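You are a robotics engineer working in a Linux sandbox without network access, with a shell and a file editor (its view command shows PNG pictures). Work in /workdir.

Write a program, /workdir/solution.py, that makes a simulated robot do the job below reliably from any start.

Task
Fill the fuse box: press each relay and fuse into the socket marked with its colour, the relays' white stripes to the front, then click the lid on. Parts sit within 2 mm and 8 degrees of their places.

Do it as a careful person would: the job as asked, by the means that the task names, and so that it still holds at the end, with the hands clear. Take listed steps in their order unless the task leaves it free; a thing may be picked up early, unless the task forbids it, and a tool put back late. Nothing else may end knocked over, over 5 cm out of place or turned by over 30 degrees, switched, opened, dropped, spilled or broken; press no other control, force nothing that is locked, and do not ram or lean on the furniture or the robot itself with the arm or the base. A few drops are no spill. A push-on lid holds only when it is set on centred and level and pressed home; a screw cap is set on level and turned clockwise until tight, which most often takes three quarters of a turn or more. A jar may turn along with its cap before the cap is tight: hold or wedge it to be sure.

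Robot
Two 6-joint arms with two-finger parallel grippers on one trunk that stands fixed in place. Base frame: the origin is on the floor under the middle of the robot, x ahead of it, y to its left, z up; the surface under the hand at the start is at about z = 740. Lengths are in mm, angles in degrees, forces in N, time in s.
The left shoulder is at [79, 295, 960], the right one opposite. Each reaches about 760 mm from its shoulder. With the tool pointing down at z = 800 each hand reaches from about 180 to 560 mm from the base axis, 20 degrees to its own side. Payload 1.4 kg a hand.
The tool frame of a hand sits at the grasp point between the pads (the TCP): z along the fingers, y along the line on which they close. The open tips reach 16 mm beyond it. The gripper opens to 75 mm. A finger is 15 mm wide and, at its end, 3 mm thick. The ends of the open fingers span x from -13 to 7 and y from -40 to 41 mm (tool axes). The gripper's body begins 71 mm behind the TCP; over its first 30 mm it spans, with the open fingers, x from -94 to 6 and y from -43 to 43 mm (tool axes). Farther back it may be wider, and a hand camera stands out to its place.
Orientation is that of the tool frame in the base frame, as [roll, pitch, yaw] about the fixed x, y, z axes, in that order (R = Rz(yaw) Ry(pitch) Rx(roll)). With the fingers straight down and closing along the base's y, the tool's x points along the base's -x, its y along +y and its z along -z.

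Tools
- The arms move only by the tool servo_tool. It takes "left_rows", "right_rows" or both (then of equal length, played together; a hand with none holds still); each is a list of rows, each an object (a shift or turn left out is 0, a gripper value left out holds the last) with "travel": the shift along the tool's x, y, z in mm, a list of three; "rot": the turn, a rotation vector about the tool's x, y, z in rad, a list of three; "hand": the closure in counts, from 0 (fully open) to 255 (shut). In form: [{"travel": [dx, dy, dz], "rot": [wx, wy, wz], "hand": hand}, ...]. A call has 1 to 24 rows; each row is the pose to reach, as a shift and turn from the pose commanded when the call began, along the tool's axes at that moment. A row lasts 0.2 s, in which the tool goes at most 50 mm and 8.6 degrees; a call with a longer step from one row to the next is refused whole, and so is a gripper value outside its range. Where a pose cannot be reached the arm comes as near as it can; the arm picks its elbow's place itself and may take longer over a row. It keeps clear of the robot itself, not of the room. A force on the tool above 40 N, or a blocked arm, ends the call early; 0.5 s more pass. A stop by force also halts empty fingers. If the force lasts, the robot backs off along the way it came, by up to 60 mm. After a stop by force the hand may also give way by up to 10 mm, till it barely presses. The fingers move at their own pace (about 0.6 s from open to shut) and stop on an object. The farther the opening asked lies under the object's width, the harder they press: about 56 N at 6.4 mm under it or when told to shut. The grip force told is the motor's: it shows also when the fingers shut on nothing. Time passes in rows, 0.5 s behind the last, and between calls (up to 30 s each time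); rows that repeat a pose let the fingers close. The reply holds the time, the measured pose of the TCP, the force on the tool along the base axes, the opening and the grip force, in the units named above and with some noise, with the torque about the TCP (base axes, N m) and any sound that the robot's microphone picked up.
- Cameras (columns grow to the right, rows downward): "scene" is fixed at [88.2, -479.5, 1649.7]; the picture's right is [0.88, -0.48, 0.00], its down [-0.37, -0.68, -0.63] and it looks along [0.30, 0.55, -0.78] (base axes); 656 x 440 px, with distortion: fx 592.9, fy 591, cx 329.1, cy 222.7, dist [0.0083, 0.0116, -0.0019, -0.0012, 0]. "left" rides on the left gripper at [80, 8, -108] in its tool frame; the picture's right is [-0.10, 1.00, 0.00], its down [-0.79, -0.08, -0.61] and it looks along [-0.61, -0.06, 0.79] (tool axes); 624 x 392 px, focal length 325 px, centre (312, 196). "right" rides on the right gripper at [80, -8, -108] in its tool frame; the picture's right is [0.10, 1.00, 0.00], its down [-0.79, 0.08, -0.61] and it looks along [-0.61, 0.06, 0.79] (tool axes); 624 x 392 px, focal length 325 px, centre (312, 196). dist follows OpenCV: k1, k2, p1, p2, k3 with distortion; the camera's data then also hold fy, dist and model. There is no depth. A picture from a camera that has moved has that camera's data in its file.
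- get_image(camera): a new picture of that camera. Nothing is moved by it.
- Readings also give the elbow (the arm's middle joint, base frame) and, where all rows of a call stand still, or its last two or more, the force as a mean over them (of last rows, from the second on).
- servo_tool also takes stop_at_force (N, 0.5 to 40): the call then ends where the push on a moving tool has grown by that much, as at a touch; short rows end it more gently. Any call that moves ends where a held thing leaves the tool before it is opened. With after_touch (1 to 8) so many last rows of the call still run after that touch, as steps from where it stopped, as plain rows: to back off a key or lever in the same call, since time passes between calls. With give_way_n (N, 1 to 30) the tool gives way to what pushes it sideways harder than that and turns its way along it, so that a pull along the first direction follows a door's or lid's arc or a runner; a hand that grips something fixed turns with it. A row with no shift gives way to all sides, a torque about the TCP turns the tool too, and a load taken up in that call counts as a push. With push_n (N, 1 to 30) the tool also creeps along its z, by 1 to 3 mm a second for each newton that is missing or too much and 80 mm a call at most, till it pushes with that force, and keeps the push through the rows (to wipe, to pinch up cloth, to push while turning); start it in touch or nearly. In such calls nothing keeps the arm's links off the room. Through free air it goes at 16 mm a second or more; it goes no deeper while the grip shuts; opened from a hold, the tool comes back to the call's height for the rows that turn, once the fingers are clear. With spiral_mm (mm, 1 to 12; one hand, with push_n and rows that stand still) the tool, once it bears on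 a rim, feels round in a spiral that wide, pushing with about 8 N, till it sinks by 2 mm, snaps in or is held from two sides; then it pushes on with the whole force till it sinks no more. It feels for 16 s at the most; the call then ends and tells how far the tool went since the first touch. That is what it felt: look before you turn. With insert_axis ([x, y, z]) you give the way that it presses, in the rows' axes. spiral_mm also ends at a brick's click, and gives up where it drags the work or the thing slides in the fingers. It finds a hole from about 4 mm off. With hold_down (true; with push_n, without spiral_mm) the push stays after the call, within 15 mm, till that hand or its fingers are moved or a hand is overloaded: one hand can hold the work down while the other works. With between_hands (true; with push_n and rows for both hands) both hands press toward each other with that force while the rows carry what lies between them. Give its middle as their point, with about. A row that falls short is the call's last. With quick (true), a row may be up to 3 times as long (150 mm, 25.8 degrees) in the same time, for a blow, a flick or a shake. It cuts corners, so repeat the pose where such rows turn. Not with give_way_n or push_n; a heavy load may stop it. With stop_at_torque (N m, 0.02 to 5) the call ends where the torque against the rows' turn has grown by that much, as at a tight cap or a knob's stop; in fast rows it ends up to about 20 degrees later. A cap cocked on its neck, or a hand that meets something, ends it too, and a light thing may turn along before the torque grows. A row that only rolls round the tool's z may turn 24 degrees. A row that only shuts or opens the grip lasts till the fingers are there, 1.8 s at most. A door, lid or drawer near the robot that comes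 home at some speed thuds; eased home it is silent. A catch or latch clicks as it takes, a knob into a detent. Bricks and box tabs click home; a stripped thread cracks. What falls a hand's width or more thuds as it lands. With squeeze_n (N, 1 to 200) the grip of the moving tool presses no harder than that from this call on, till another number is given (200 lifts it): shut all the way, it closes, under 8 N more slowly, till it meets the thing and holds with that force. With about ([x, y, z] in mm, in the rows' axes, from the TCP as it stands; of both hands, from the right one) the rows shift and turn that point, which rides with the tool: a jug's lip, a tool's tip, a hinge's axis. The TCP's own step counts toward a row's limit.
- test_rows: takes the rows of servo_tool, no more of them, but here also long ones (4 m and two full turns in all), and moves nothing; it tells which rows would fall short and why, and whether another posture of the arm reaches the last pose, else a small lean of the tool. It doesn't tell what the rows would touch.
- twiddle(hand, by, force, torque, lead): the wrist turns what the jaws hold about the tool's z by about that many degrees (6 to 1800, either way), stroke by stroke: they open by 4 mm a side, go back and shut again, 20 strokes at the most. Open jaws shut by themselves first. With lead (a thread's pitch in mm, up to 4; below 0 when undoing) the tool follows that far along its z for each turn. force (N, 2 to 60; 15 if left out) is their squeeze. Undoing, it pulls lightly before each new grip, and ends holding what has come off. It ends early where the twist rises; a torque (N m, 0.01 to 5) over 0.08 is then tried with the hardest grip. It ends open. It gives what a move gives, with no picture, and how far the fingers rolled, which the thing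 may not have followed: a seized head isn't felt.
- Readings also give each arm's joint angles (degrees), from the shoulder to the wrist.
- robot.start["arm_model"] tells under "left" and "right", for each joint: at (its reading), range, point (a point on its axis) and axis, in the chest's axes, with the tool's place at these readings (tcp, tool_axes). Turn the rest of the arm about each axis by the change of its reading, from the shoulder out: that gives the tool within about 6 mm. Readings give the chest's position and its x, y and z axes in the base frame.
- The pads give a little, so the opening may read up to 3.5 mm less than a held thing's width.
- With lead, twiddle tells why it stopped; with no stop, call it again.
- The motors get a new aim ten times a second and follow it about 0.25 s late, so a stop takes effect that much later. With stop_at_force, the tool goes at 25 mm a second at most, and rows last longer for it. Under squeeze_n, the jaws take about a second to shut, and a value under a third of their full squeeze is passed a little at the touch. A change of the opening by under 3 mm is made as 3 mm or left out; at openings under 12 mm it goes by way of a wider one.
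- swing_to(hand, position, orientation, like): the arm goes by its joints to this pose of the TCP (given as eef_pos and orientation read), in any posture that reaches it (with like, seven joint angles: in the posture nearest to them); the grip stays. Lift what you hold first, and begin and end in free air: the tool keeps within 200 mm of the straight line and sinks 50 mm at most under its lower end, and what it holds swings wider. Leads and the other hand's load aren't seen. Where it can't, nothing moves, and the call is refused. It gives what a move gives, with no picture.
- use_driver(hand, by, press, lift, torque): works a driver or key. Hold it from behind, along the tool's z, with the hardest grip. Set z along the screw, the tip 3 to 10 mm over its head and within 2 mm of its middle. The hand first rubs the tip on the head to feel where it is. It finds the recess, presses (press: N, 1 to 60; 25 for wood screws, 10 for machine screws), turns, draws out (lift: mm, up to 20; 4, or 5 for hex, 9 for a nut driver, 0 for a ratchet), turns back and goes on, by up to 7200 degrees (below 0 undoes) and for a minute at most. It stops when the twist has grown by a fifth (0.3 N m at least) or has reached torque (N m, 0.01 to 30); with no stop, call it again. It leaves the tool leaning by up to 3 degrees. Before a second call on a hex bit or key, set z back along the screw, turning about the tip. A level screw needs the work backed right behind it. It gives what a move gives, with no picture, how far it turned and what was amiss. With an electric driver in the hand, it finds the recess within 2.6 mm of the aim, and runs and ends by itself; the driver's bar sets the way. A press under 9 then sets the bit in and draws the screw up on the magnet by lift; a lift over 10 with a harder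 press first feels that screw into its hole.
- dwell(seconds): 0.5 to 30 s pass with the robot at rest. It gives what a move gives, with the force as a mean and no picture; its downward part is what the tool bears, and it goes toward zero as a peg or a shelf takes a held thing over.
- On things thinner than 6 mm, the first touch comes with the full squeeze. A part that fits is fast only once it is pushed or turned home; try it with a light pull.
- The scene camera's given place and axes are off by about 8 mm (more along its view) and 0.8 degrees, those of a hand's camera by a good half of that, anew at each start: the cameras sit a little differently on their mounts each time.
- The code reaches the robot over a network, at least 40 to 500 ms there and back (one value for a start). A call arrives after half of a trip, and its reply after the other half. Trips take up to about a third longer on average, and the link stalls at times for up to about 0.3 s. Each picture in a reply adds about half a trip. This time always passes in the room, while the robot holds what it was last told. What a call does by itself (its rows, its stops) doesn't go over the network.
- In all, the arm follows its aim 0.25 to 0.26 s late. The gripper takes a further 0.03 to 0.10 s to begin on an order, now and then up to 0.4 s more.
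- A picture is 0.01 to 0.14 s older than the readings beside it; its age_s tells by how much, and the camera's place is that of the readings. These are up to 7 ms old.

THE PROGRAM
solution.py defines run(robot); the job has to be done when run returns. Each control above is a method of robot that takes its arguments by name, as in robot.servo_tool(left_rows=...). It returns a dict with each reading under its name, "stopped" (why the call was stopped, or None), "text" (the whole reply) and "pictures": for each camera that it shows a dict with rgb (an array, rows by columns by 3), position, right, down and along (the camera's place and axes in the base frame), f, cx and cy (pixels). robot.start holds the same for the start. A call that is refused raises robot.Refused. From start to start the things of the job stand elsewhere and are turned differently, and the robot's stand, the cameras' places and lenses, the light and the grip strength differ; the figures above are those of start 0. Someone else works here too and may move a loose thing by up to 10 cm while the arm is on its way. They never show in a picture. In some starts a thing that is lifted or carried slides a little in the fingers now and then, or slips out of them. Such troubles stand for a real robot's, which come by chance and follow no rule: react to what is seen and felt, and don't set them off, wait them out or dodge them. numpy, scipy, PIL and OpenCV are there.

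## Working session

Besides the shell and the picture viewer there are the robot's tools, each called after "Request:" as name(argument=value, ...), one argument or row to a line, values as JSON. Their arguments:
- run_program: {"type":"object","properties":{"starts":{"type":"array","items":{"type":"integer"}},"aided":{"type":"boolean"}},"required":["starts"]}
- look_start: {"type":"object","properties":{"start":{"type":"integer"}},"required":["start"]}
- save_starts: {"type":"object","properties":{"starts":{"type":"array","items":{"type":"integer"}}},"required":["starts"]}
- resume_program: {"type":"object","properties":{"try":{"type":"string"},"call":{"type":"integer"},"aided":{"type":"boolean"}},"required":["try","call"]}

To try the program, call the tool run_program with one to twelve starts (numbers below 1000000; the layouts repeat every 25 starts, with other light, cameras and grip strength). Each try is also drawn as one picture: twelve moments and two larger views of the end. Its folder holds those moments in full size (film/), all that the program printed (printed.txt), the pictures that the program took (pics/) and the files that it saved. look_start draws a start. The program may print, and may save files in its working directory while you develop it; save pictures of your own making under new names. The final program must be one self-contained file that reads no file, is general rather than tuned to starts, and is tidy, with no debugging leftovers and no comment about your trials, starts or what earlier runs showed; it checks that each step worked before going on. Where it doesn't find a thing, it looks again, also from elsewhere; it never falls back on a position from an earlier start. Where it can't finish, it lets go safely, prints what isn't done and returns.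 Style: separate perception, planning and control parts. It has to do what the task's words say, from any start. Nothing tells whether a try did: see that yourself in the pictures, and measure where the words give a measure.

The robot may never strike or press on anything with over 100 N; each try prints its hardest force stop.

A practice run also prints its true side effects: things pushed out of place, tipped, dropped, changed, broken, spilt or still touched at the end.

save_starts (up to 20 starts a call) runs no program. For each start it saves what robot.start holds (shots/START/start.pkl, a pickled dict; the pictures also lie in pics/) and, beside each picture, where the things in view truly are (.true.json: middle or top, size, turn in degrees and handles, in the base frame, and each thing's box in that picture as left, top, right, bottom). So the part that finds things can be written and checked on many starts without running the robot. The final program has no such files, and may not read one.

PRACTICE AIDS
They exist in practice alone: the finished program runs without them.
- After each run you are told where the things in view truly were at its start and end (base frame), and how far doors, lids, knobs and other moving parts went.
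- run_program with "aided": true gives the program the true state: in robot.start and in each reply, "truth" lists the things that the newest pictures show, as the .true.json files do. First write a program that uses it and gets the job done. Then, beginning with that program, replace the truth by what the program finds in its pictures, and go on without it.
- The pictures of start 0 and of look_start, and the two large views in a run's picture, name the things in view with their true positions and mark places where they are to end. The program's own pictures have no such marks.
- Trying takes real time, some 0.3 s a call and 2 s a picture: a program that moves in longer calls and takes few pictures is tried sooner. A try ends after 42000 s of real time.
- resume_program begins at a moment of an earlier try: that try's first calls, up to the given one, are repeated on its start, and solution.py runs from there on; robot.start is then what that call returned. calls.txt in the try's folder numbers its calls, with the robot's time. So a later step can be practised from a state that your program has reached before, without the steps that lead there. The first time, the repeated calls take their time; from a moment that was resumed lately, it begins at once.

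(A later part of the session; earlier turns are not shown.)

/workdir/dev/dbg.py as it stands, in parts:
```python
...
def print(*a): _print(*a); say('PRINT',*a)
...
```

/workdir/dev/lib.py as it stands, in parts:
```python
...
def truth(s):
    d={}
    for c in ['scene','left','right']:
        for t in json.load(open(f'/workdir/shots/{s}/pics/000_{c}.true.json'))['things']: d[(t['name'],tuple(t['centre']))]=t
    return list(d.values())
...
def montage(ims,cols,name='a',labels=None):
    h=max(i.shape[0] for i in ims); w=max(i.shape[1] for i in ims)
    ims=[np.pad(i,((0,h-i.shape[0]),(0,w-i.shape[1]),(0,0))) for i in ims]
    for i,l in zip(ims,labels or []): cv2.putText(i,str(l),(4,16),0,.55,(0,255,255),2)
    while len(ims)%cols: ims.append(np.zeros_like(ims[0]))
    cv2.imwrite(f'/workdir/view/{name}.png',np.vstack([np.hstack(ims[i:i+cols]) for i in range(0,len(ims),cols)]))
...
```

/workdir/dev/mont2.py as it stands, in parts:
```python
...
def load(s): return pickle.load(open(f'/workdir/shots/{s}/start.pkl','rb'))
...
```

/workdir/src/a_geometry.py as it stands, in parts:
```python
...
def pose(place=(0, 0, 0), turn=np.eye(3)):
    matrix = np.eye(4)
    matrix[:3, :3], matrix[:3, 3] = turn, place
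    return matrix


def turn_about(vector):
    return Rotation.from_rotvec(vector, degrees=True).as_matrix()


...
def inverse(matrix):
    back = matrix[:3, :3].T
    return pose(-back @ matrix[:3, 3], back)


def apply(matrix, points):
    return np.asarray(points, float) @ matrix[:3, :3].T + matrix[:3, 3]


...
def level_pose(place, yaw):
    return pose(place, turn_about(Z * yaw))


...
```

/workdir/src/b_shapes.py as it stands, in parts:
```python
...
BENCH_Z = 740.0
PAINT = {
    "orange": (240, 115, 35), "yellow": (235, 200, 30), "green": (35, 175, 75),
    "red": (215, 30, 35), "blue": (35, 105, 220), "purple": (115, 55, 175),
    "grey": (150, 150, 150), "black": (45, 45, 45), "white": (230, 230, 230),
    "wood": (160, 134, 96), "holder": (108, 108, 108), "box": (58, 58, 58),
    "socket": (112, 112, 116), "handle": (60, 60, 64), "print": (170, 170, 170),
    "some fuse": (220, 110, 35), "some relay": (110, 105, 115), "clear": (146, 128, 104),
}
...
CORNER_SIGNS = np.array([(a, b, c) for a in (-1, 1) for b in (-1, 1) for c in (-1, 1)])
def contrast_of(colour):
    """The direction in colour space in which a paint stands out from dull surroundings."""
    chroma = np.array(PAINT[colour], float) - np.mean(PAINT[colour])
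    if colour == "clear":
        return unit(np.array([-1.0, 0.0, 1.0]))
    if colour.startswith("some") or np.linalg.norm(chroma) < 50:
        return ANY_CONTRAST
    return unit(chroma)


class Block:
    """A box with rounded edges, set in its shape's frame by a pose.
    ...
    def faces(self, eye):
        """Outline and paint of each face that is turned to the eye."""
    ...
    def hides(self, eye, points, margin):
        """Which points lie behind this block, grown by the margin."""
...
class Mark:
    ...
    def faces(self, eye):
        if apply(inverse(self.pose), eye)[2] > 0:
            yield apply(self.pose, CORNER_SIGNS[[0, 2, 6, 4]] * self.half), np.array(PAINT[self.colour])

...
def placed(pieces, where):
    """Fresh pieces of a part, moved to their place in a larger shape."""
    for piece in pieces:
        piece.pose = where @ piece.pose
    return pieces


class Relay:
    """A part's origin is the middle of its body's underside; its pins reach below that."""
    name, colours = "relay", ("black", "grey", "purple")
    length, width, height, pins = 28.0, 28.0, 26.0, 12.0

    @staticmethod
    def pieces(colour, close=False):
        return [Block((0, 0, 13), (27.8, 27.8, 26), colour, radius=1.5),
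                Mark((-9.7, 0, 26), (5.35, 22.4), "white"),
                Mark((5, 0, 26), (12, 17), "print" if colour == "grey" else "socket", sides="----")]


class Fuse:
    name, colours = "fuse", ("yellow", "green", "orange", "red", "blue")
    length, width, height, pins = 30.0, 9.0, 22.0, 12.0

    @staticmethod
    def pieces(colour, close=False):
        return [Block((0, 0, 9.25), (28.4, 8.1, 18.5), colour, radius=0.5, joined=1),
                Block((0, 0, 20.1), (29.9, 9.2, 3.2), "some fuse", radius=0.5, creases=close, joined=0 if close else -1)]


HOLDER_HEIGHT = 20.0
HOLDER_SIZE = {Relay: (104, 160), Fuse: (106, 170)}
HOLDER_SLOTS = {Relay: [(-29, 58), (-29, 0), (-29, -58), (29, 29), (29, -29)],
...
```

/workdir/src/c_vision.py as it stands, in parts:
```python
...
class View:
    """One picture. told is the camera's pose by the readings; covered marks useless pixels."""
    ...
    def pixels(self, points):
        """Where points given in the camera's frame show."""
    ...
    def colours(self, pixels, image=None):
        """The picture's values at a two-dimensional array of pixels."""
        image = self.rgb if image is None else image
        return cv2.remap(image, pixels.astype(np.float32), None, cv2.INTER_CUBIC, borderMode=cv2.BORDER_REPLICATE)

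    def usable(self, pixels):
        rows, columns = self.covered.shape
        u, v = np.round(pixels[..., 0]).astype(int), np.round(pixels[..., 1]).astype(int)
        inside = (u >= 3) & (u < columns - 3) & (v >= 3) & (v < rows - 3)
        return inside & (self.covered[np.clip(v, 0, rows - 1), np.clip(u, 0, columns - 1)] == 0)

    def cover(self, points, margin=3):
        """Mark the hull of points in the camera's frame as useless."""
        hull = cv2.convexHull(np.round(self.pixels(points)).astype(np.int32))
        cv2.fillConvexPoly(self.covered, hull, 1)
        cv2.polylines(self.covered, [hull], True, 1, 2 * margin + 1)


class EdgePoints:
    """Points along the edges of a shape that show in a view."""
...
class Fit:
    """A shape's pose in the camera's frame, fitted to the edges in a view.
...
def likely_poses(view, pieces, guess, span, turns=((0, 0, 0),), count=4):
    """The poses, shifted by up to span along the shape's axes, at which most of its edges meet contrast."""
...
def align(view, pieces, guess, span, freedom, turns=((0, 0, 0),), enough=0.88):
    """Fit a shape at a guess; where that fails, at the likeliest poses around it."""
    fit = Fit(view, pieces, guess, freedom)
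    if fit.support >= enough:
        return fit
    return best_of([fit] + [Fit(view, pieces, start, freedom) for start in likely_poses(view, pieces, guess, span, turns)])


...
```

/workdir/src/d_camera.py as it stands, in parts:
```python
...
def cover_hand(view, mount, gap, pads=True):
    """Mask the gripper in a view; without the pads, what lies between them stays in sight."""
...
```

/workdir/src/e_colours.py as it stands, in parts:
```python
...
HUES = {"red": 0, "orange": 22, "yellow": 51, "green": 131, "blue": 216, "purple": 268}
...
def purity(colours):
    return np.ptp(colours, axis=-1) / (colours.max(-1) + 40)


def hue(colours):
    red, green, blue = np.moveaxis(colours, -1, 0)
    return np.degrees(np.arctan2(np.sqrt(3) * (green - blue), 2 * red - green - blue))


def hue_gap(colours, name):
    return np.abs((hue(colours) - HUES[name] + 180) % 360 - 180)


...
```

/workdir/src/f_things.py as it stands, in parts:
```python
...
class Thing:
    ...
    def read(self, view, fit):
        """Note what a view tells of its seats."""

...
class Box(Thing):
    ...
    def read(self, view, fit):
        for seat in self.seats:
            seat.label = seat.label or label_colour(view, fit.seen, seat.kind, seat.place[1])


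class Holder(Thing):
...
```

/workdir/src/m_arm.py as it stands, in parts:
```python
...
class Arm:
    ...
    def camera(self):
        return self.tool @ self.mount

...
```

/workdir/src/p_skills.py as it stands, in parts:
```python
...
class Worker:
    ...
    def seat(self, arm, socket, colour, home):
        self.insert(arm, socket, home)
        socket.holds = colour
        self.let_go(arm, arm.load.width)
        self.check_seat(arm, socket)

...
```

View /workdir/view/a.png

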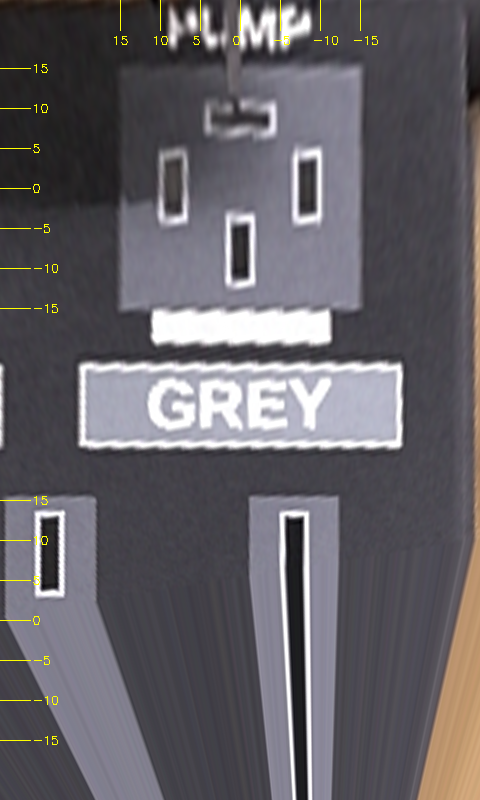

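```bash
cd /workdir; python - <<'E'
import re
p='src/b_shapes.py'; s=open(p).read()
s=s.replace('''    "some fuse": (220, 110, 35), "some relay": (110, 105, 115), "clear": (146, 128, 104),''','''    "some fuse": (220, 110, 35), "some relay": (110, 105, 115), "clear": (146, 128, 104), "pin": (160, 160, 160),''')
s=s.replace('''    length, width, height, pins = 28.0, 28.0, 26.0, 12.0
''','''    length, width, height, pins = 28.0, 28.0, 26.0, 12.0
    blades = [(-8, 0, 6.3, 0.8), (0, 8.4, 6.3, 0.8), (0, -8.4, 6.3, 0.8), (8.5, 0, 0.8, 6.3)]
''')
s=s.replace('''    length, width, height, pins = 30.0, 9.0, 22.0, 12.0
''','''    length, width, height, pins = 30.0, 9.0, 22.0, 12.0
    blades = [(-8, 0, 8, 0.8), (8, 0, 8, 0.8)]
''')
s=s.replace('''HOLDER_HEIGHT = 20.0
''','''def whole_part(kind, colour):
    """A part with its pins, which show only while it is in no seat."""
    pins = [Block((x, y, -kind.pins / 2), (*size, kind.pins), "pin", joined=1, weight=0.5) for x, y, *size in kind.blades]
    return kind.pieces(colour, close=True) + pins


HOLDER_HEIGHT = 20.0
''')
open(p,'w').write(s)
E
cat > src/g_strays.py <<'E'
# ======================================================================================
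# Perception: parts that have fallen
# ======================================================================================

UPRIGHT, HEAD_DOWN, ON_SIDE = np.eye(3), turn_about(X * 180), turn_about(X * 90)
RESTS = {Relay: [UPRIGHT, HEAD_DOWN] + [ON_SIDE @ turn_about(Z * 90 * k) for k in range(4)],
         Fuse: [UPRIGHT, HEAD_DOWN, ON_SIDE, turn_about(Y * 90)]}


def resting(kind, turn):
    """A turned part's pose over the point of a level surface that lies under its body's middle."""
    corners = CORNER_SIGNS * (kind.length, kind.width, kind.height + kind.pins) / 2 - Z * kind.pins / 2
    return pose(Z * -(corners @ turn.T)[:, 2].min(), turn) @ pose(-Z * kind.height / 2)


class Stray(Thing):
    """A part that is in no seat. Its own frame is level; local is the part's pose in that frame."""

    def __init__(self, kind, colour, turn, place):
        super().__init__(f"{colour} {kind.name}", place)
        self.kind, self.colour, self.local = kind, colour, resting(kind, turn)

    def body(self):
        return placed(whole_part(self.kind, self.colour), self.local)

    def fit(self, arm, view, **_):
        fit = align(view, self.body(), inverse(arm.camera) @ self.pose(arm), (12, 12, 12), (8, 8, 8, 1.5, 1.5, 4), enough=1.1)
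        return fit if fit.support > 0.5 else None


def colour_mask(rgb, colour):
    """The pixels that may belong to a part of this colour."""
    if colour in HUES:
        like_wood = hue_gap(np.array(PAINT["wood"]), colour) < 30
        return (hue_gap(rgb, colour) < (17 if like_wood else 30)) & (purity(rgb) > (0.5 if like_wood else 0.25))
    return purity(rgb) < 0.16


def stray_spots(view, camera, kind, colour, things):
    """The points of the bench or of a thing's top on which something like a part lies that belongs to no thing.

    things: each thing with its pose in the camera's frame.
    """
    mask = colour_mask(cv2.GaussianBlur(view.rgb, (0, 0), 0.7), colour)
    known = View.__new__(View)
    known.__dict__ = {**view.__dict__, "covered": view.covered.copy()}
    for thing, seen in things:
        for piece in thing.pieces():
            if piece.colour != "clear" and (colour not in HUES or piece.colour in (*HUES, "some fuse", "print")):
                corners = apply(seen @ piece.pose, CORNER_SIGNS * (piece.half + 2))
                if corners[:, 2].min() > 20:
                    known.cover(corners, margin=1)
    mask = cv2.morphologyEx((mask & (known.covered == 0)).astype(np.uint8), cv2.MORPH_CLOSE, np.ones((3, 3)))
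    mask = cv2.morphologyEx(mask, cv2.MORPH_OPEN, np.ones((5, 5)))
    spots = []
    _, _, sizes, middles = cv2.connectedComponentsWithStats(mask)
    for size, middle in zip(sizes[1:, cv2.CC_STAT_AREA], middles[1:]):
        ray = camera[:3, :3] @ np.r_[(middle - view.centre) / view.focal, 1]
        surfaces = [(camera @ seen, thing.body()[0].half) for thing, seen in things] + [(pose(Z * BENCH_Z), np.full(3, np.inf))]
        for top, half in surfaces:
            depth = (top[2, 3] + kind.width / 2 - camera[2, 3]) / min(ray[2], -0.05)
            point = camera[:3, 3] + depth * ray - Z * kind.width / 2
            area = size * (depth / view.focal[0]) ** 2 / (kind.length * kind.height)
            if all(np.abs(apply(inverse(top), point))[:2] < half[:2]):
                if 0.2 < area < 3.5:
                    spots.append(point)
                break
    return spots


def resemblance(view, pieces, seen):
    """How well a drawing of a shape on bare wood matches the picture around it."""
    eye = inverse(seen)[:3, 3]
    canvas = np.full(view.rgb.shape, PAINT["wood"], np.uint8)
    for piece in sorted(pieces, key=lambda piece: (isinstance(piece, Mark), -np.linalg.norm(piece.pose[:3, 3] - eye))):
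        for outline, paint in piece.faces(eye):
            cv2.fillConvexPoly(canvas, np.round(view.pixels(apply(seen, outline)) * 16).astype(np.int32), paint.tolist(), cv2.LINE_AA, 4)
    return canvas


def identify(view, camera, kind, colour, spot):
    fits = []
    for turn in RESTS[kind]:
        pieces = placed(whole_part(kind, colour), resting(kind, turn))
        for yaw in range(0, 360, 20):
            fit = Fit(view, pieces, inverse(camera) @ level_pose(spot, yaw), (8, 8, 6, 2, 2, 12), reaches=(9, 7, 5, 3, 2))
            fits.append((fit, turn, pieces))
    return fits
E
cat > dev/t55.py <<'E'
exec(open('/workdir/dev/lib.py').read())
def setup(o):
    m=o['m']; v=View(o['p'],m['balance']); cover_hand(v,m['mount'],m['gap'])
    class A: pass
    a=A(); a.camera=m['camera']; a.side=m['side']
    ths=[]
    for (name,P,seats),t in zip(m['things'],(Box(),Holder(Relay),Holder(Fuse))):
        t.latest=P; t.sightings[a.side]=(P,0)
        for s,(h,r) in zip(t.seats,seats): s.holds,s.rise=h,r
        f=t.fit(a,v,span=0)
        ths.append((t,f.seen if f else inverse(a.camera)@P))
    colour,k=m['name'].split(); kind=Relay if k=='relay' else Fuse
    return v,a,ths,kind,colour
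if __name__=='__main__' and sys.argv[0].endswith('t55.py'):
    out=pickle.load(open('/workdir/dev/strays.pkl','rb')); ims=[]; lab=[]; st=Counter(); cases=[]
    for o in out:
        v,a,ths,kind,colour=setup(o); m=o['m']
        sp=stray_spots(v,a.camera,kind,colour,ths)
        c=[t for t in o['truth'] if t['name']==m['name'] and (t['tilt']>20 or not 763<t['centre'][2]<770) and v.usable(v.pixels(apply(inverse(a.camera),t['centre'])))]
        for t in c:
            d=[np.linalg.norm((p-t['centre'])[:2]) for p in sp]; hit=d and min(d)<28
            st[m['d'],bool(hit)]+=1
            if hit and m['d']==200: cases.append((o,sp[int(np.argmin(d))],t))
            if not hit:
                q=apply(inverse(m['camera']),t['centre']); px=v.pixels(q); r=int(50*325/q[2])
                ims.append(cv2.resize(cv2.getRectSubPix(o['p']['rgb'][:,:,::-1].copy(),(2*r,2*r),tuple(px)),(150,150))); lab.append(f"{o['s']}/{o['n']} {colour[:3]}")
        alls=[t for t in o['truth'] if t['tilt']>20 or 'relay' in t['name'] and not 763<t['centre'][2]<770]
        for p in sp:
            if not any(np.linalg.norm((p-t['centre'])[:2])<28 for t in alls) and p[0]<720 and abs(p[1])<600: st['false',colour]+=1
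    print(st); montage(ims,10,labels=lab); pickle.dump(cases,open('/workdir/dev/cases.pkl','wb'))
E
python dev/t55.py
```

```text
Counter({(200, True): 94, ('false', 'grey'): 67, ('false', 'black'): 58, (300, True): 42, (200, False): 17, (300, False): 13, ('false', 'purple'): 3, ('false', 'green'): 2, ('false', 'blue'): 2, ('false', 'yellow'): 2, ('false', 'orange'): 1})
```

View /workdir/view/a.png

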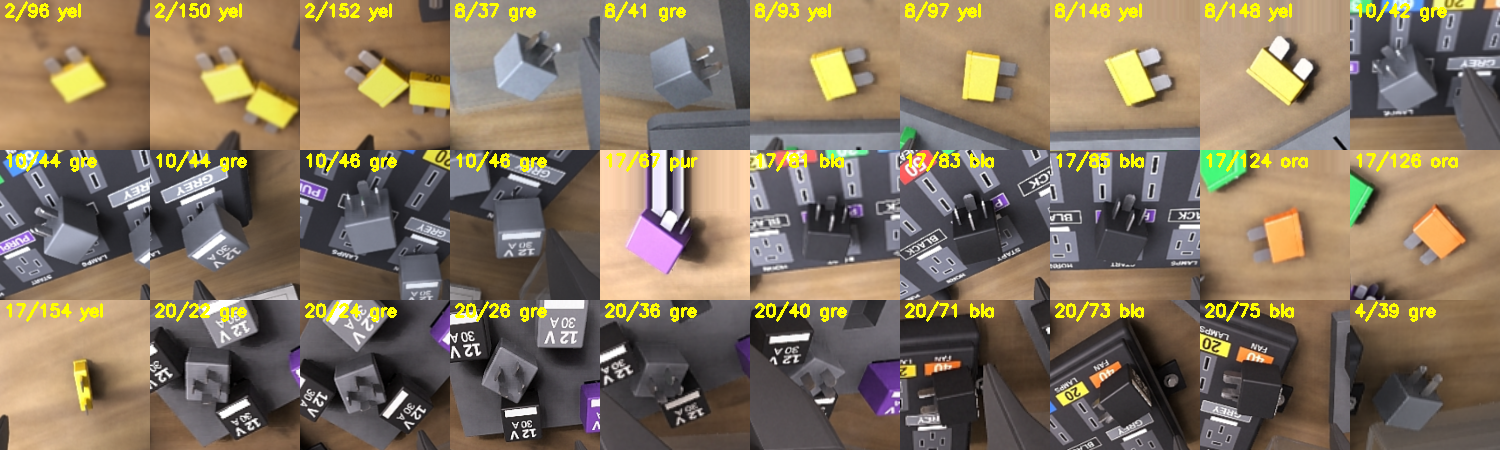

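```bash
cd /workdir; cat > dev/t56.py <<'E'
exec(open('/workdir/dev/t55.py').read())
out=pickle.load(open('/workdir/dev/strays.pkl','rb'))+pickle.load(open('/workdir/dev/strays21.pkl','rb'))
seen=set()
for o in out:
    m=o['m']; v=View(o['p'],m['balance'])
    for t in o['truth']:
        if t['name'].split()[0] in ('orange','yellow') and t['tilt']==90 and t['centre'][2]<746 and (o['s'],t['name']) not in seen:
            px=v.pixels(apply(inverse(m['camera']),t['centre']))
            if not (40<px[0]<580 and 40<px[1]<200): continue
            w=cv2.getRectSubPix(v.rgb,(80,80),tuple(px)).reshape(-1,3); seen.add((o['s'],t['name']))
            top=w[np.argsort(-purity(w))[100:400]]; md=np.median(w,0)
            print(o['s'],t['name'],np.median(top,0),'hue %.0f pur %.2f'%(np.median(hue(top)),np.median(purity(top))),'| wood',md,'hue %.0f %.0f pur %.2f %.2f'%(*np.percentile(hue(w),[30,70]),*np.percentile(purity(w),[50,75])),m['balance'])
E
python dev/t56.py
```

```text
2 yellow fuse [186.89 193.36  80.31] hue 63 pur 0.48 | wood [123.73 101.02  69.33] hue 34 37 pur 0.33 0.34 [0.76 0.81 0.79]
8 yellow fuse [247.27 247.27 109.67] hue 60 pur 0.48 | wood [183.06 154.87 113.37] hue 35 37 pur 0.31 0.33 [1.03 1.03 0.97]
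8 orange fuse [182.4  105.89  49.44] hue 24 pur 0.61 | wood [129.59 106.49  78.49] hue 32 41 pur 0.08 0.33 [1.03 1.03 0.97]
17 orange fuse [168.83 129.68  55.79] hue 40 pur 0.54 | wood [140.61 114.66  75.97] hue 35 37 pur 0.34 0.35 [0.74 0.74 0.66]
20 yellow fuse [241.34 242.41  74.13] hue 60 pur 0.59 | wood [143.88 122.96  82.03] hue 34 38 pur 0.33 0.35 [0.95 1.06 1.04]
20 orange fuse [240.55 125.84  31.01] hue 27 pur 0.75 | wood [125.21  99.1   65.11] hue 28 34 pur 0.32 0.61 [0.95 1.06 1.04]
4 orange fuse [240.   204.04  20.84] hue 51 pur 0.78 | wood [132.72 107.73  68.38] hue 32 35 pur 0.33 0.36 [0.98 0.98 0.94]
4 yellow fuse [240.   204.37  20.74] hue 51 pur 0.78 | wood [113.11  91.45  55.01] hue 27 34 pur 0.32 0.34 [0.98 0.98 0.94]
1 yellow fuse [178.04  68.63  32.48] hue 3 pur 0.65 | wood [121.65 106.36  86.44] hue 1 36 pur 0.29 0.35 [0.9  0.94 0.91]
12 yellow fuse [197.55 165.91  17.39] hue 50 pur 0.72 | wood [107.01  86.55  64.  ] hue 32 41 pur 0.14 0.32 [0.98 1.02 0.98]
12 orange fuse [224.8  153.33  76.6 ] hue 31 pur 0.56 | wood [141.95 114.71  78.14] hue 32 35 pur 0.34 0.35 [0.98 1.02 0.98]
```

```bash
cd /workdir; python - <<'E'
p='src/g_strays.py'; s=open(p).read()
s=s.replace('''        like_wood = hue_gap(np.array(PAINT["wood"]), colour) < 30
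        return (hue_gap(rgb, colour) < (17 if like_wood else 30)) & (purity(rgb) > (0.5 if like_wood else 0.25))
''','''        like_wood = hue_gap(np.array(PAINT["wood"]), colour) < 45
        return (hue_gap(rgb, colour) < 30) & (purity(rgb) > (0.42 if like_wood else 0.25))
''')
open(p,'w').write(s)
E
sed -i "s#out=pickle.load(open('/workdir/dev/strays.pkl','rb')); ims#out=pickle.load(open('/workdir/dev/strays.pkl','rb'))+pickle.load(open('/workdir/dev/strays21.pkl','rb')); ims#" dev/t55.py; python dev/t55.py
cat > dev/t57.py <<'E'
exec(open('/workdir/dev/t55.py').read())
cases=pickle.load(open('/workdir/dev/cases.pkl','rb')); res=[]
part=int(sys.argv[1])
for i,(o,sp,t) in enumerate(cases):
    if i%2!=part: continue
    v,a,ths,kind,colour=setup(o); t0=time.time()
    fits=identify(v,a.camera,kind,colour,sp)
    fits.sort(key=lambda f:-f[0].count*f[0].support**2)
    res.append((i,[(f.seen,turn,f.count,f.support,f.strain) for f,turn,_ in fits[:40]]))
print(time.time()-t0)
pickle.dump(res,open(f'/workdir/dev/fits{part}.pkl','wb'))
E
(OMP_NUM_THREADS=1 python dev/t57.py 0 & OMP_NUM_THREADS=1 python dev/t57.py 1; wait)
```

```text
Counter({('false', 'grey'): 100, (200, True): 98, ('false', 'black'): 94, (300, True): 88, (300, False): 18, (200, False): 13, ('false', 'yellow'): 11, ('false', 'orange'): 5, ('false', 'blue'): 4, ('false', 'purple'): 3, ('false', 'green'): 3, (190, True): 2, (190, False): 2})
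1.0178399085998535
1.056168556213379
```

```bash
cd /workdir; cat > dev/t58.py <<'E'
exec(open('/workdir/dev/t55.py').read())
cases=pickle.load(open('/workdir/dev/cases.pkl','rb'))
res=sorted(pickle.load(open('/workdir/dev/fits0.pkl','rb'))+pickle.load(open('/workdir/dev/fits1.pkl','rb')),key=lambda r:r[0])
def draw(v,pieces,seen,centre,r,size=130):
    im=cv2.resize(cv2.getRectSubPix(np.clip(v.rgb,0,255).astype(np.uint8)[:,:,::-1].copy(),(2*r,2*r),tuple(centre)),(size,size),interpolation=cv2.INTER_CUBIC)
    E=EdgePoints(v,pieces,seen); px=(v.pixels(apply(seen,E.points))-centre+r)*size/2/r-.5
    for p,ow in zip(px,E.owner): cv2.circle(im,tuple(np.round(p*16).astype(int).tolist()),12,(0,0,255) if pieces[ow].colour=='pin' else (255,255,0),-1,cv2.LINE_AA,4)
    return im
if sys.argv[0].endswith('t58.py'):
  ims=[]
  for i,fs in res:
    o,sp,t=cases[i]; v,a,ths,kind,colour=setup(o)
    seen,turn,c,s,strain=fs[0]; q=apply(inverse(a.camera),t['centre'])
    im=draw(v,placed(whole_part(kind,colour),resting(kind,turn)),seen,v.pixels(q),int(34*325/q[2]))
    cv2.putText(im,f"{i} {s:.2f}",(2,12),0,.42,(0,255,255),1); ims.append(im)
  montage(ims,13)
E
python dev/t58.py
```

```text
(no output)
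```

View /workdir/view/a.png

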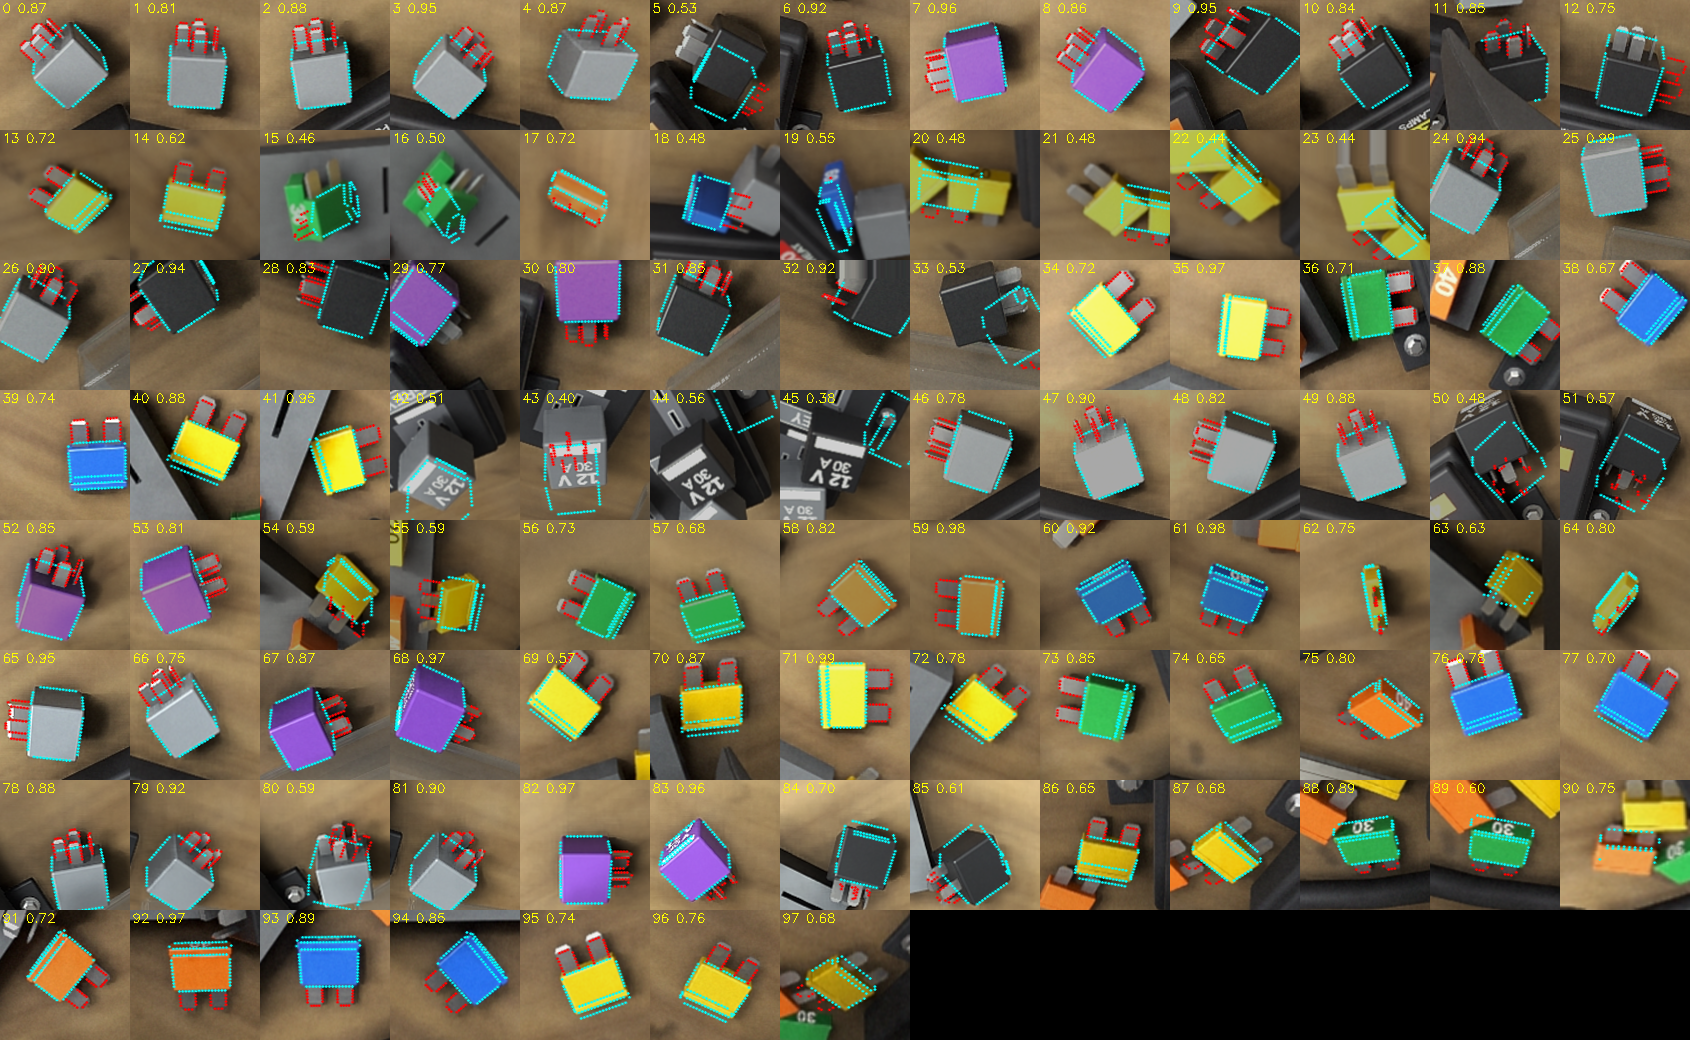

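```bash
cd /workdir; python - <<'E'
p='src/b_shapes.py'; s=open(p).read()
s=s.replace('''    pins = [Block((x, y, -kind.pins / 2), (*size, kind.pins), "pin", joined=1, weight=0.5) for x, y, *size in kind.blades]
    return kind.pieces(colour, close=True) + pins
''','''    pieces = kind.pieces(colour)
    if kind is Fuse:
        pieces[1].colour = colour
    return pieces + [Block((x, y, -kind.pins / 2), (*size, kind.pins), "pin", joined=1, weight=0.5) for x, y, *size in kind.blades]
''')
open(p,'w').write(s)
p='src/g_strays.py'; s=open(p).read()
s=s[:s.index('def resemblance')]+'''def identify(view, camera, kind, colour, spot):
    fits = []
    for turn in RESTS[kind]:
        pieces, guess = placed(whole_part(kind, colour), resting(kind, turn)), inverse(camera) @ pose(spot)
        for start in likely_poses(view, pieces, guess, (24, 24, 0), Z * np.arange(0, 360, 10)[:, None], count=8):
            fits.append((Fit(view, pieces, start, (8, 8, 8, 2, 2, 8)), turn, pieces))
    return fits
'''
open(p,'w').write(s)
E
(OMP_NUM_THREADS=1 python dev/t57.py 0 & OMP_NUM_THREADS=1 python dev/t57.py 1; wait); python dev/t58.py
```

```text
0.8622913360595703
1.1243491172790527
```

View /workdir/view/a.png

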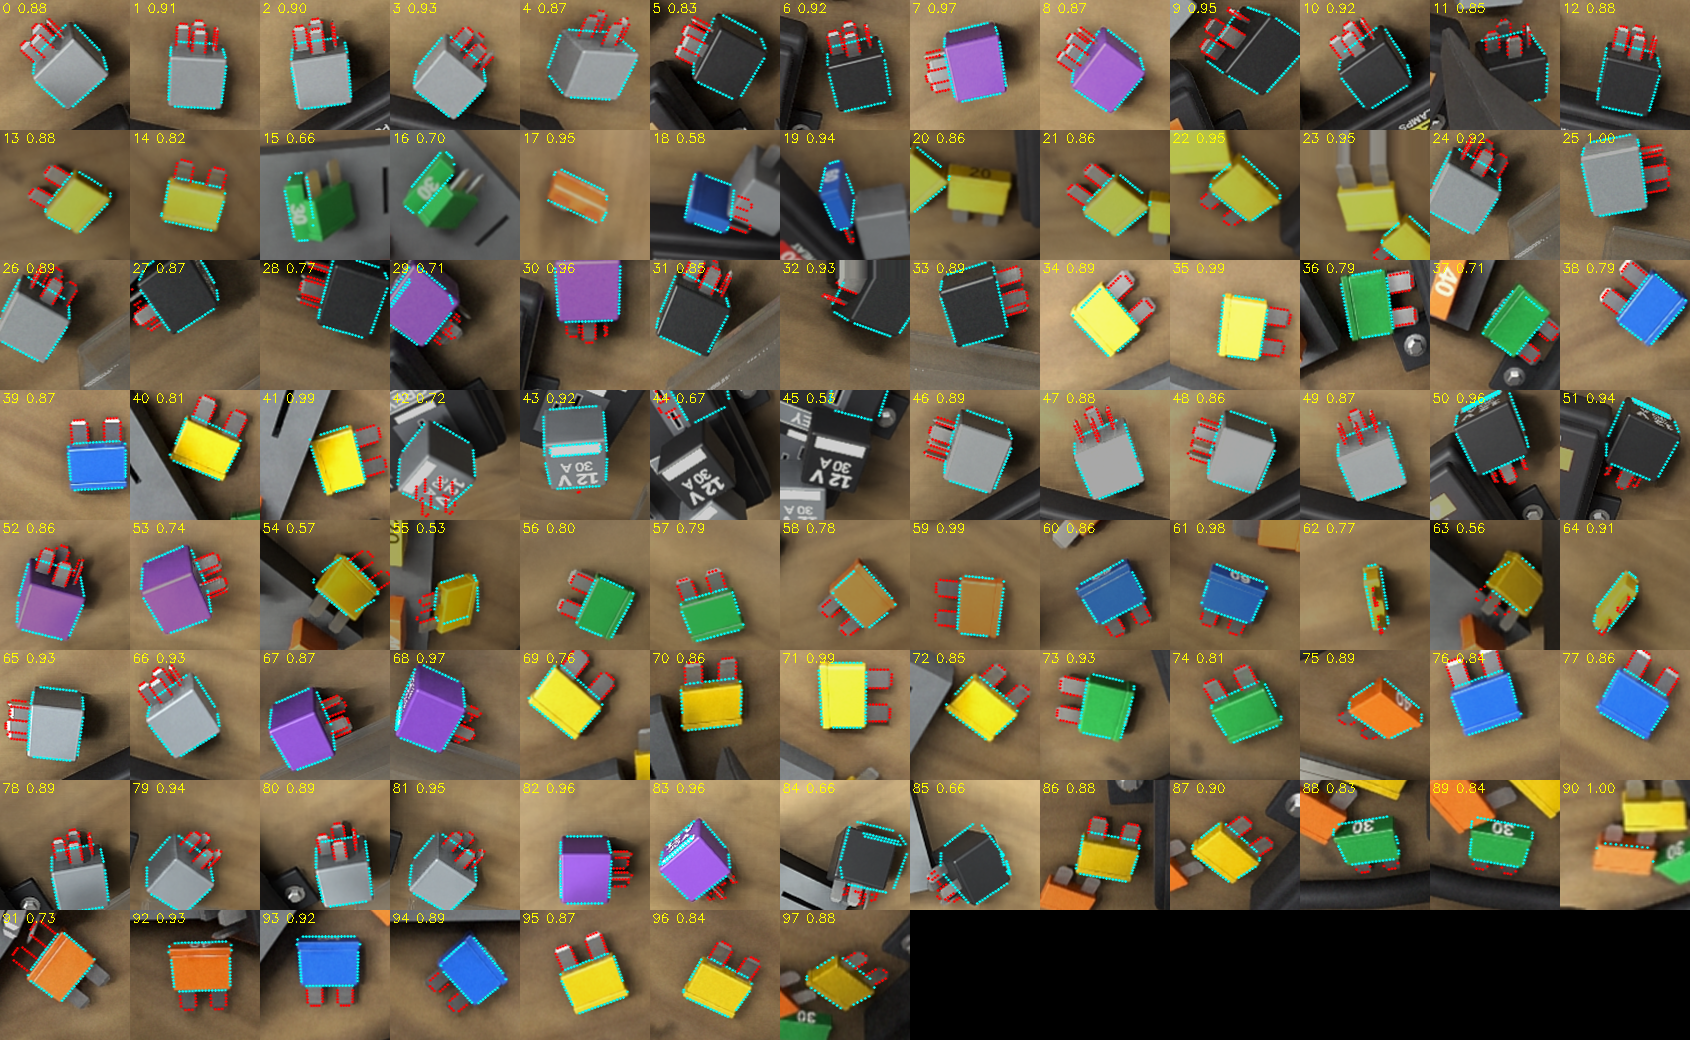

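```bash
cd /workdir; cat > dev/t59.py <<'E'
exec(open('/workdir/dev/t58.py').read())
def greyness(v,pieces,seen):
    eye=inverse(seen)[:3,3]
    pts=np.vstack([apply(p.pose,np.outer(np.linspace(-.7,.7,5),p.half*Z)) for p in pieces if p.colour=='pin'])
    pts=pts[~pieces[0].hides(eye,pts,0.5)]
    if len(pts)<3: return 0.75
    c=v.colours(v.pixels(apply(seen,pts))[None])[0]
    return np.mean(purity(c)<0.2)
for i,fs in res:
    o,sp,t=cases[i]; v,a,ths,kind,colour=setup(o); sc=[]
    for seen,turn,c,s,strain in fs:
        pieces=placed(whole_part(kind,colour),resting(kind,turn)); g=greyness(v,pieces,seen)
        d=(a.camera@seen@resting(kind,turn))[:3,2]
        sc.append((c*s*s*(1+g),c*s*s,g,d,s))
    b0=sc[0]; b=max(sc,key=lambda x:x[0]); rival=max([x for x in sc if x[3]@b[3]<0.8],key=lambda x:x[0],default=(0,))
    tilt=np.degrees(np.arccos(b[3][2]))
    if b0[3]@b[3]<0.8 or rival[0]>0.8*b[0] or abs(tilt-t['tilt'])>25: print(i,colour,kind.name,'true tilt',t['tilt'],'got %.0f'%tilt,'changed' if b0[3]@b[3]<0.8 else '','ratio %.2f grey %.2f sup %.2f'%(rival[0]/b[0],b[2],b[4]))
E
python dev/t59.py; python - <<'E'
exec(open('/workdir/dev/lib.py').read())
for s in (4,20):
    print(s,[ (t['name'],t['centre'],t['yaw']) for t in truth(s) if t['tilt']>20 or not('relay' in t['name'] or t['name'].endswith('fuse')) or 'holder' in t['name']])
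montage([cv2.imread(f'/workdir/shots/{s}/pics/000_scene.png') for s in (4,20)],2)
E
```

```text
15 green fuse true tilt 90 got 1  ratio 0.59 grey 0.75 sup 0.66
16 green fuse true tilt 90 got 1  ratio 0.58 grey 0.75 sup 0.70
17 orange fuse true tilt 180 got 1  ratio 0.53 grey 0.75 sup 0.95
22 yellow fuse true tilt 90 got 89  ratio 0.86 grey 1.00 sup 0.95
23 yellow fuse true tilt 90 got 89  ratio 0.86 grey 1.00 sup 0.95
36 green fuse true tilt 91 got 90  ratio 0.81 grey 1.00 sup 0.79
42 grey relay true tilt 0 got 179  ratio 0.95 grey 0.75 sup 0.72
43 grey relay true tilt 0 got 76  ratio 0.69 grey 0.75 sup 0.92
44 black relay true tilt 0 got 92  ratio 0.73 grey 1.00 sup 0.67
45 black relay true tilt 0 got 179 changed ratio 0.83 grey 1.00 sup 0.52
54 yellow fuse true tilt 130 got 90  ratio 0.99 grey 0.00 sup 0.57
55 yellow fuse true tilt 130 got 90  ratio 0.91 grey 1.00 sup 0.49
62 yellow fuse true tilt 180 got 1 changed ratio 0.66 grey 0.75 sup 0.96
63 yellow fuse true tilt 130 got 90  ratio 0.83 grey 0.75 sup 0.56
64 yellow fuse true tilt 180 got 1 changed ratio 0.89 grey 0.75 sup 0.89
84 black relay true tilt 120 got 90  ratio 0.77 grey 1.00 sup 0.71
85 black relay true tilt 120 got 90  ratio 0.60 grey 1.00 sup 0.66
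90 orange fuse true tilt 90 got 90 changed ratio 0.63 grey 0.75 sup 1.00
91 orange fuse true tilt 90 got 89 changed ratio 0.55 grey 1.00 sup 0.76
4 [('orange fuse', [589.0, -62.0, 744.0], -55.0), ('fuse box lid', [590.0, 429.0, 773.0], -82.0), ('relay holder', [344.0, 329.0, 750.0], -73.0), ('scrap tray', [405.0, -670.0, 754.0], -90.0)]
20 [('yellow fuse', [483.0, -224.0, 744.0], 29.0), ('fuse box lid', [627.0, 308.0, 773.0], -91.0), ('relay holder', [448.0, 270.0, 750.0], -62.0), ('scrap tray', [405.0, -770.0, 754.0], -90.0)]
```

View /workdir/view/a.png

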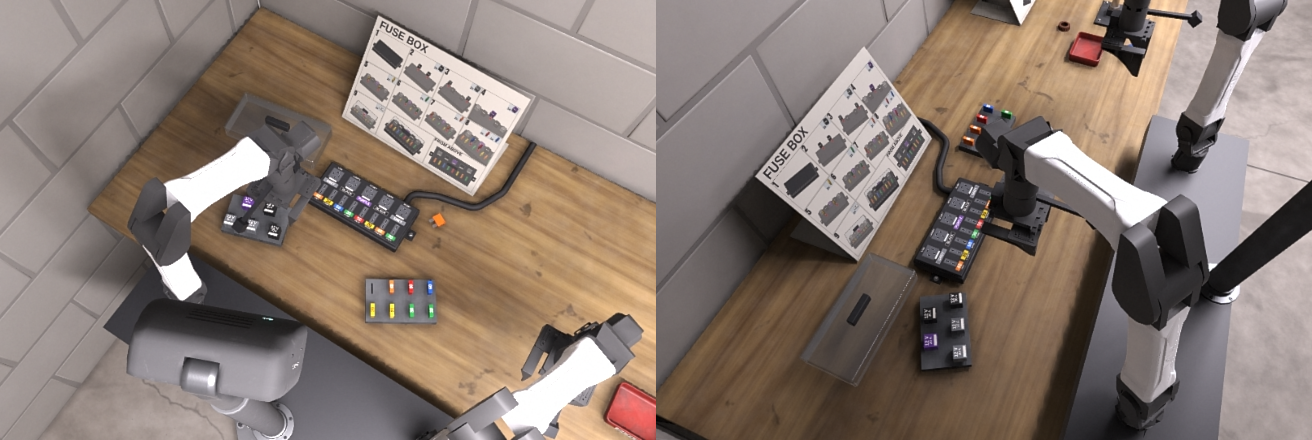

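```bash
cd /workdir; python - <<'E'
p='src/b_shapes.py'; s=open(p).read()
s=s.replace('''    if colour == "clear":''','''    if colour in ("clear", "pin"):''')
open(p,'w').write(s)
p='src/g_strays.py'; s=open(p).read()
s=s.replace('''    for turn in RESTS[kind]:
''','''    for turn in RESTS[kind][kind is Fuse and int(spot[2] < BENCH_Z + 10):]:
''')
open(p,'w').write(s)
E
sed -i 's/sc.append((c\*s\*s\*(1+g)/sc.append((c*s*s/' dev/t59.py
(OMP_NUM_THREADS=1 python dev/t57.py 0 & OMP_NUM_THREADS=1 python dev/t57.py 1; wait); python dev/t58.py; python dev/t59.py
```

```text
0.6194589138031006
0.8711557388305664
2 grey relay true tilt 90 got 1  ratio 0.97 grey 0.75 sup 0.79
3 grey relay true tilt 90 got 89  ratio 0.83 grey 1.00 sup 0.79
4 grey relay true tilt 90 got 90  ratio 0.83 grey 1.00 sup 0.75
5 black relay true tilt 90 got 91  ratio 0.89 grey 0.17 sup 0.69
6 black relay true tilt 90 got 3  ratio 0.80 grey 0.75 sup 0.73
11 black relay true tilt 90 got 0  ratio 0.95 grey 0.75 sup 0.87
13 yellow fuse true tilt 90 got 90  ratio 0.89 grey 0.00 sup 0.46
15 green fuse true tilt 90 got 1  ratio 0.52 grey 0.75 sup 0.66
16 green fuse true tilt 90 got 1  ratio 0.58 grey 0.75 sup 0.70
17 orange fuse true tilt 180 got 179  ratio 0.82 grey 0.00 sup 0.58
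20 yellow fuse true tilt 90 got 89  ratio 0.96 grey 1.00 sup 0.77
21 yellow fuse true tilt 90 got 89  ratio 0.96 grey 1.00 sup 0.77
24 grey relay true tilt 90 got 1  ratio 0.62 grey 0.75 sup 0.74
25 grey relay true tilt 90 got 87  ratio 0.80 grey 0.00 sup 0.75
26 grey relay true tilt 90 got 2  ratio 0.74 grey 0.75 sup 0.76
27 black relay true tilt 90 got 85  ratio 0.81 grey 1.00 sup 0.81
29 purple relay true tilt 90 got 91  ratio 0.99 grey 0.73 sup 0.64
31 black relay true tilt 90 got 2  ratio 0.65 grey 0.75 sup 0.73
32 black relay true tilt 90 got 91  ratio 0.94 grey 1.00 sup 0.92
33 black relay true tilt 90 got 93  ratio 0.85 grey 0.91 sup 0.71
42 grey relay true tilt 0 got 83  ratio 0.79 grey 0.75 sup 0.69
43 grey relay true tilt 0 got 76  ratio 0.27 grey 0.75 sup 0.93
45 black relay true tilt 0 got 86  ratio 0.50 grey 0.82 sup 0.63
47 grey relay true tilt 90 got 92  ratio 0.87 grey 1.00 sup 0.71
48 grey relay true tilt 90 got 90  ratio 0.89 grey 0.80 sup 0.77
49 grey relay true tilt 90 got 91  ratio 0.94 grey 1.00 sup 0.70
50 black relay true tilt 90 got 89  ratio 0.89 grey 1.00 sup 0.80
52 purple relay true tilt 90 got 1  ratio 0.83 grey 0.75 sup 0.64
53 purple relay true tilt 90 got 88  ratio 0.89 grey 1.00 sup 0.65
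54 yellow fuse true tilt 130 got 90  ratio 0.72 grey 0.88 sup 0.51
55 yellow fuse true tilt 130 got 89  ratio 0.85 grey 0.86 sup 0.46
63 yellow fuse true tilt 130 got 90  ratio 0.69 grey 0.60 sup 0.68
67 purple relay true tilt 90 got 90  ratio 0.91 grey 0.00 sup 0.64
78 grey relay true tilt 90 got 1  ratio 0.83 grey 0.75 sup 0.76
79 grey relay true tilt 90 got 90  ratio 0.98 grey 0.00 sup 0.73
80 grey relay true tilt 90 got 91  ratio 0.89 grey 0.00 sup 0.75
81 grey relay true tilt 90 got 91  ratio 0.96 grey 0.80 sup 0.76
84 black relay true tilt 120 got 92  ratio 0.92 grey 1.00 sup 0.66
85 black relay true tilt 120 got 92  ratio 0.79 grey 0.00 sup 0.61
87 yellow fuse true tilt 90 got 89  ratio 0.99 grey 0.50 sup 0.62
90 orange fuse true tilt 90 got 180  ratio 1.00 grey 0.10 sup 1.00
97 yellow fuse true tilt 90 got 91  ratio 0.84 grey 1.00 sup 0.57
```

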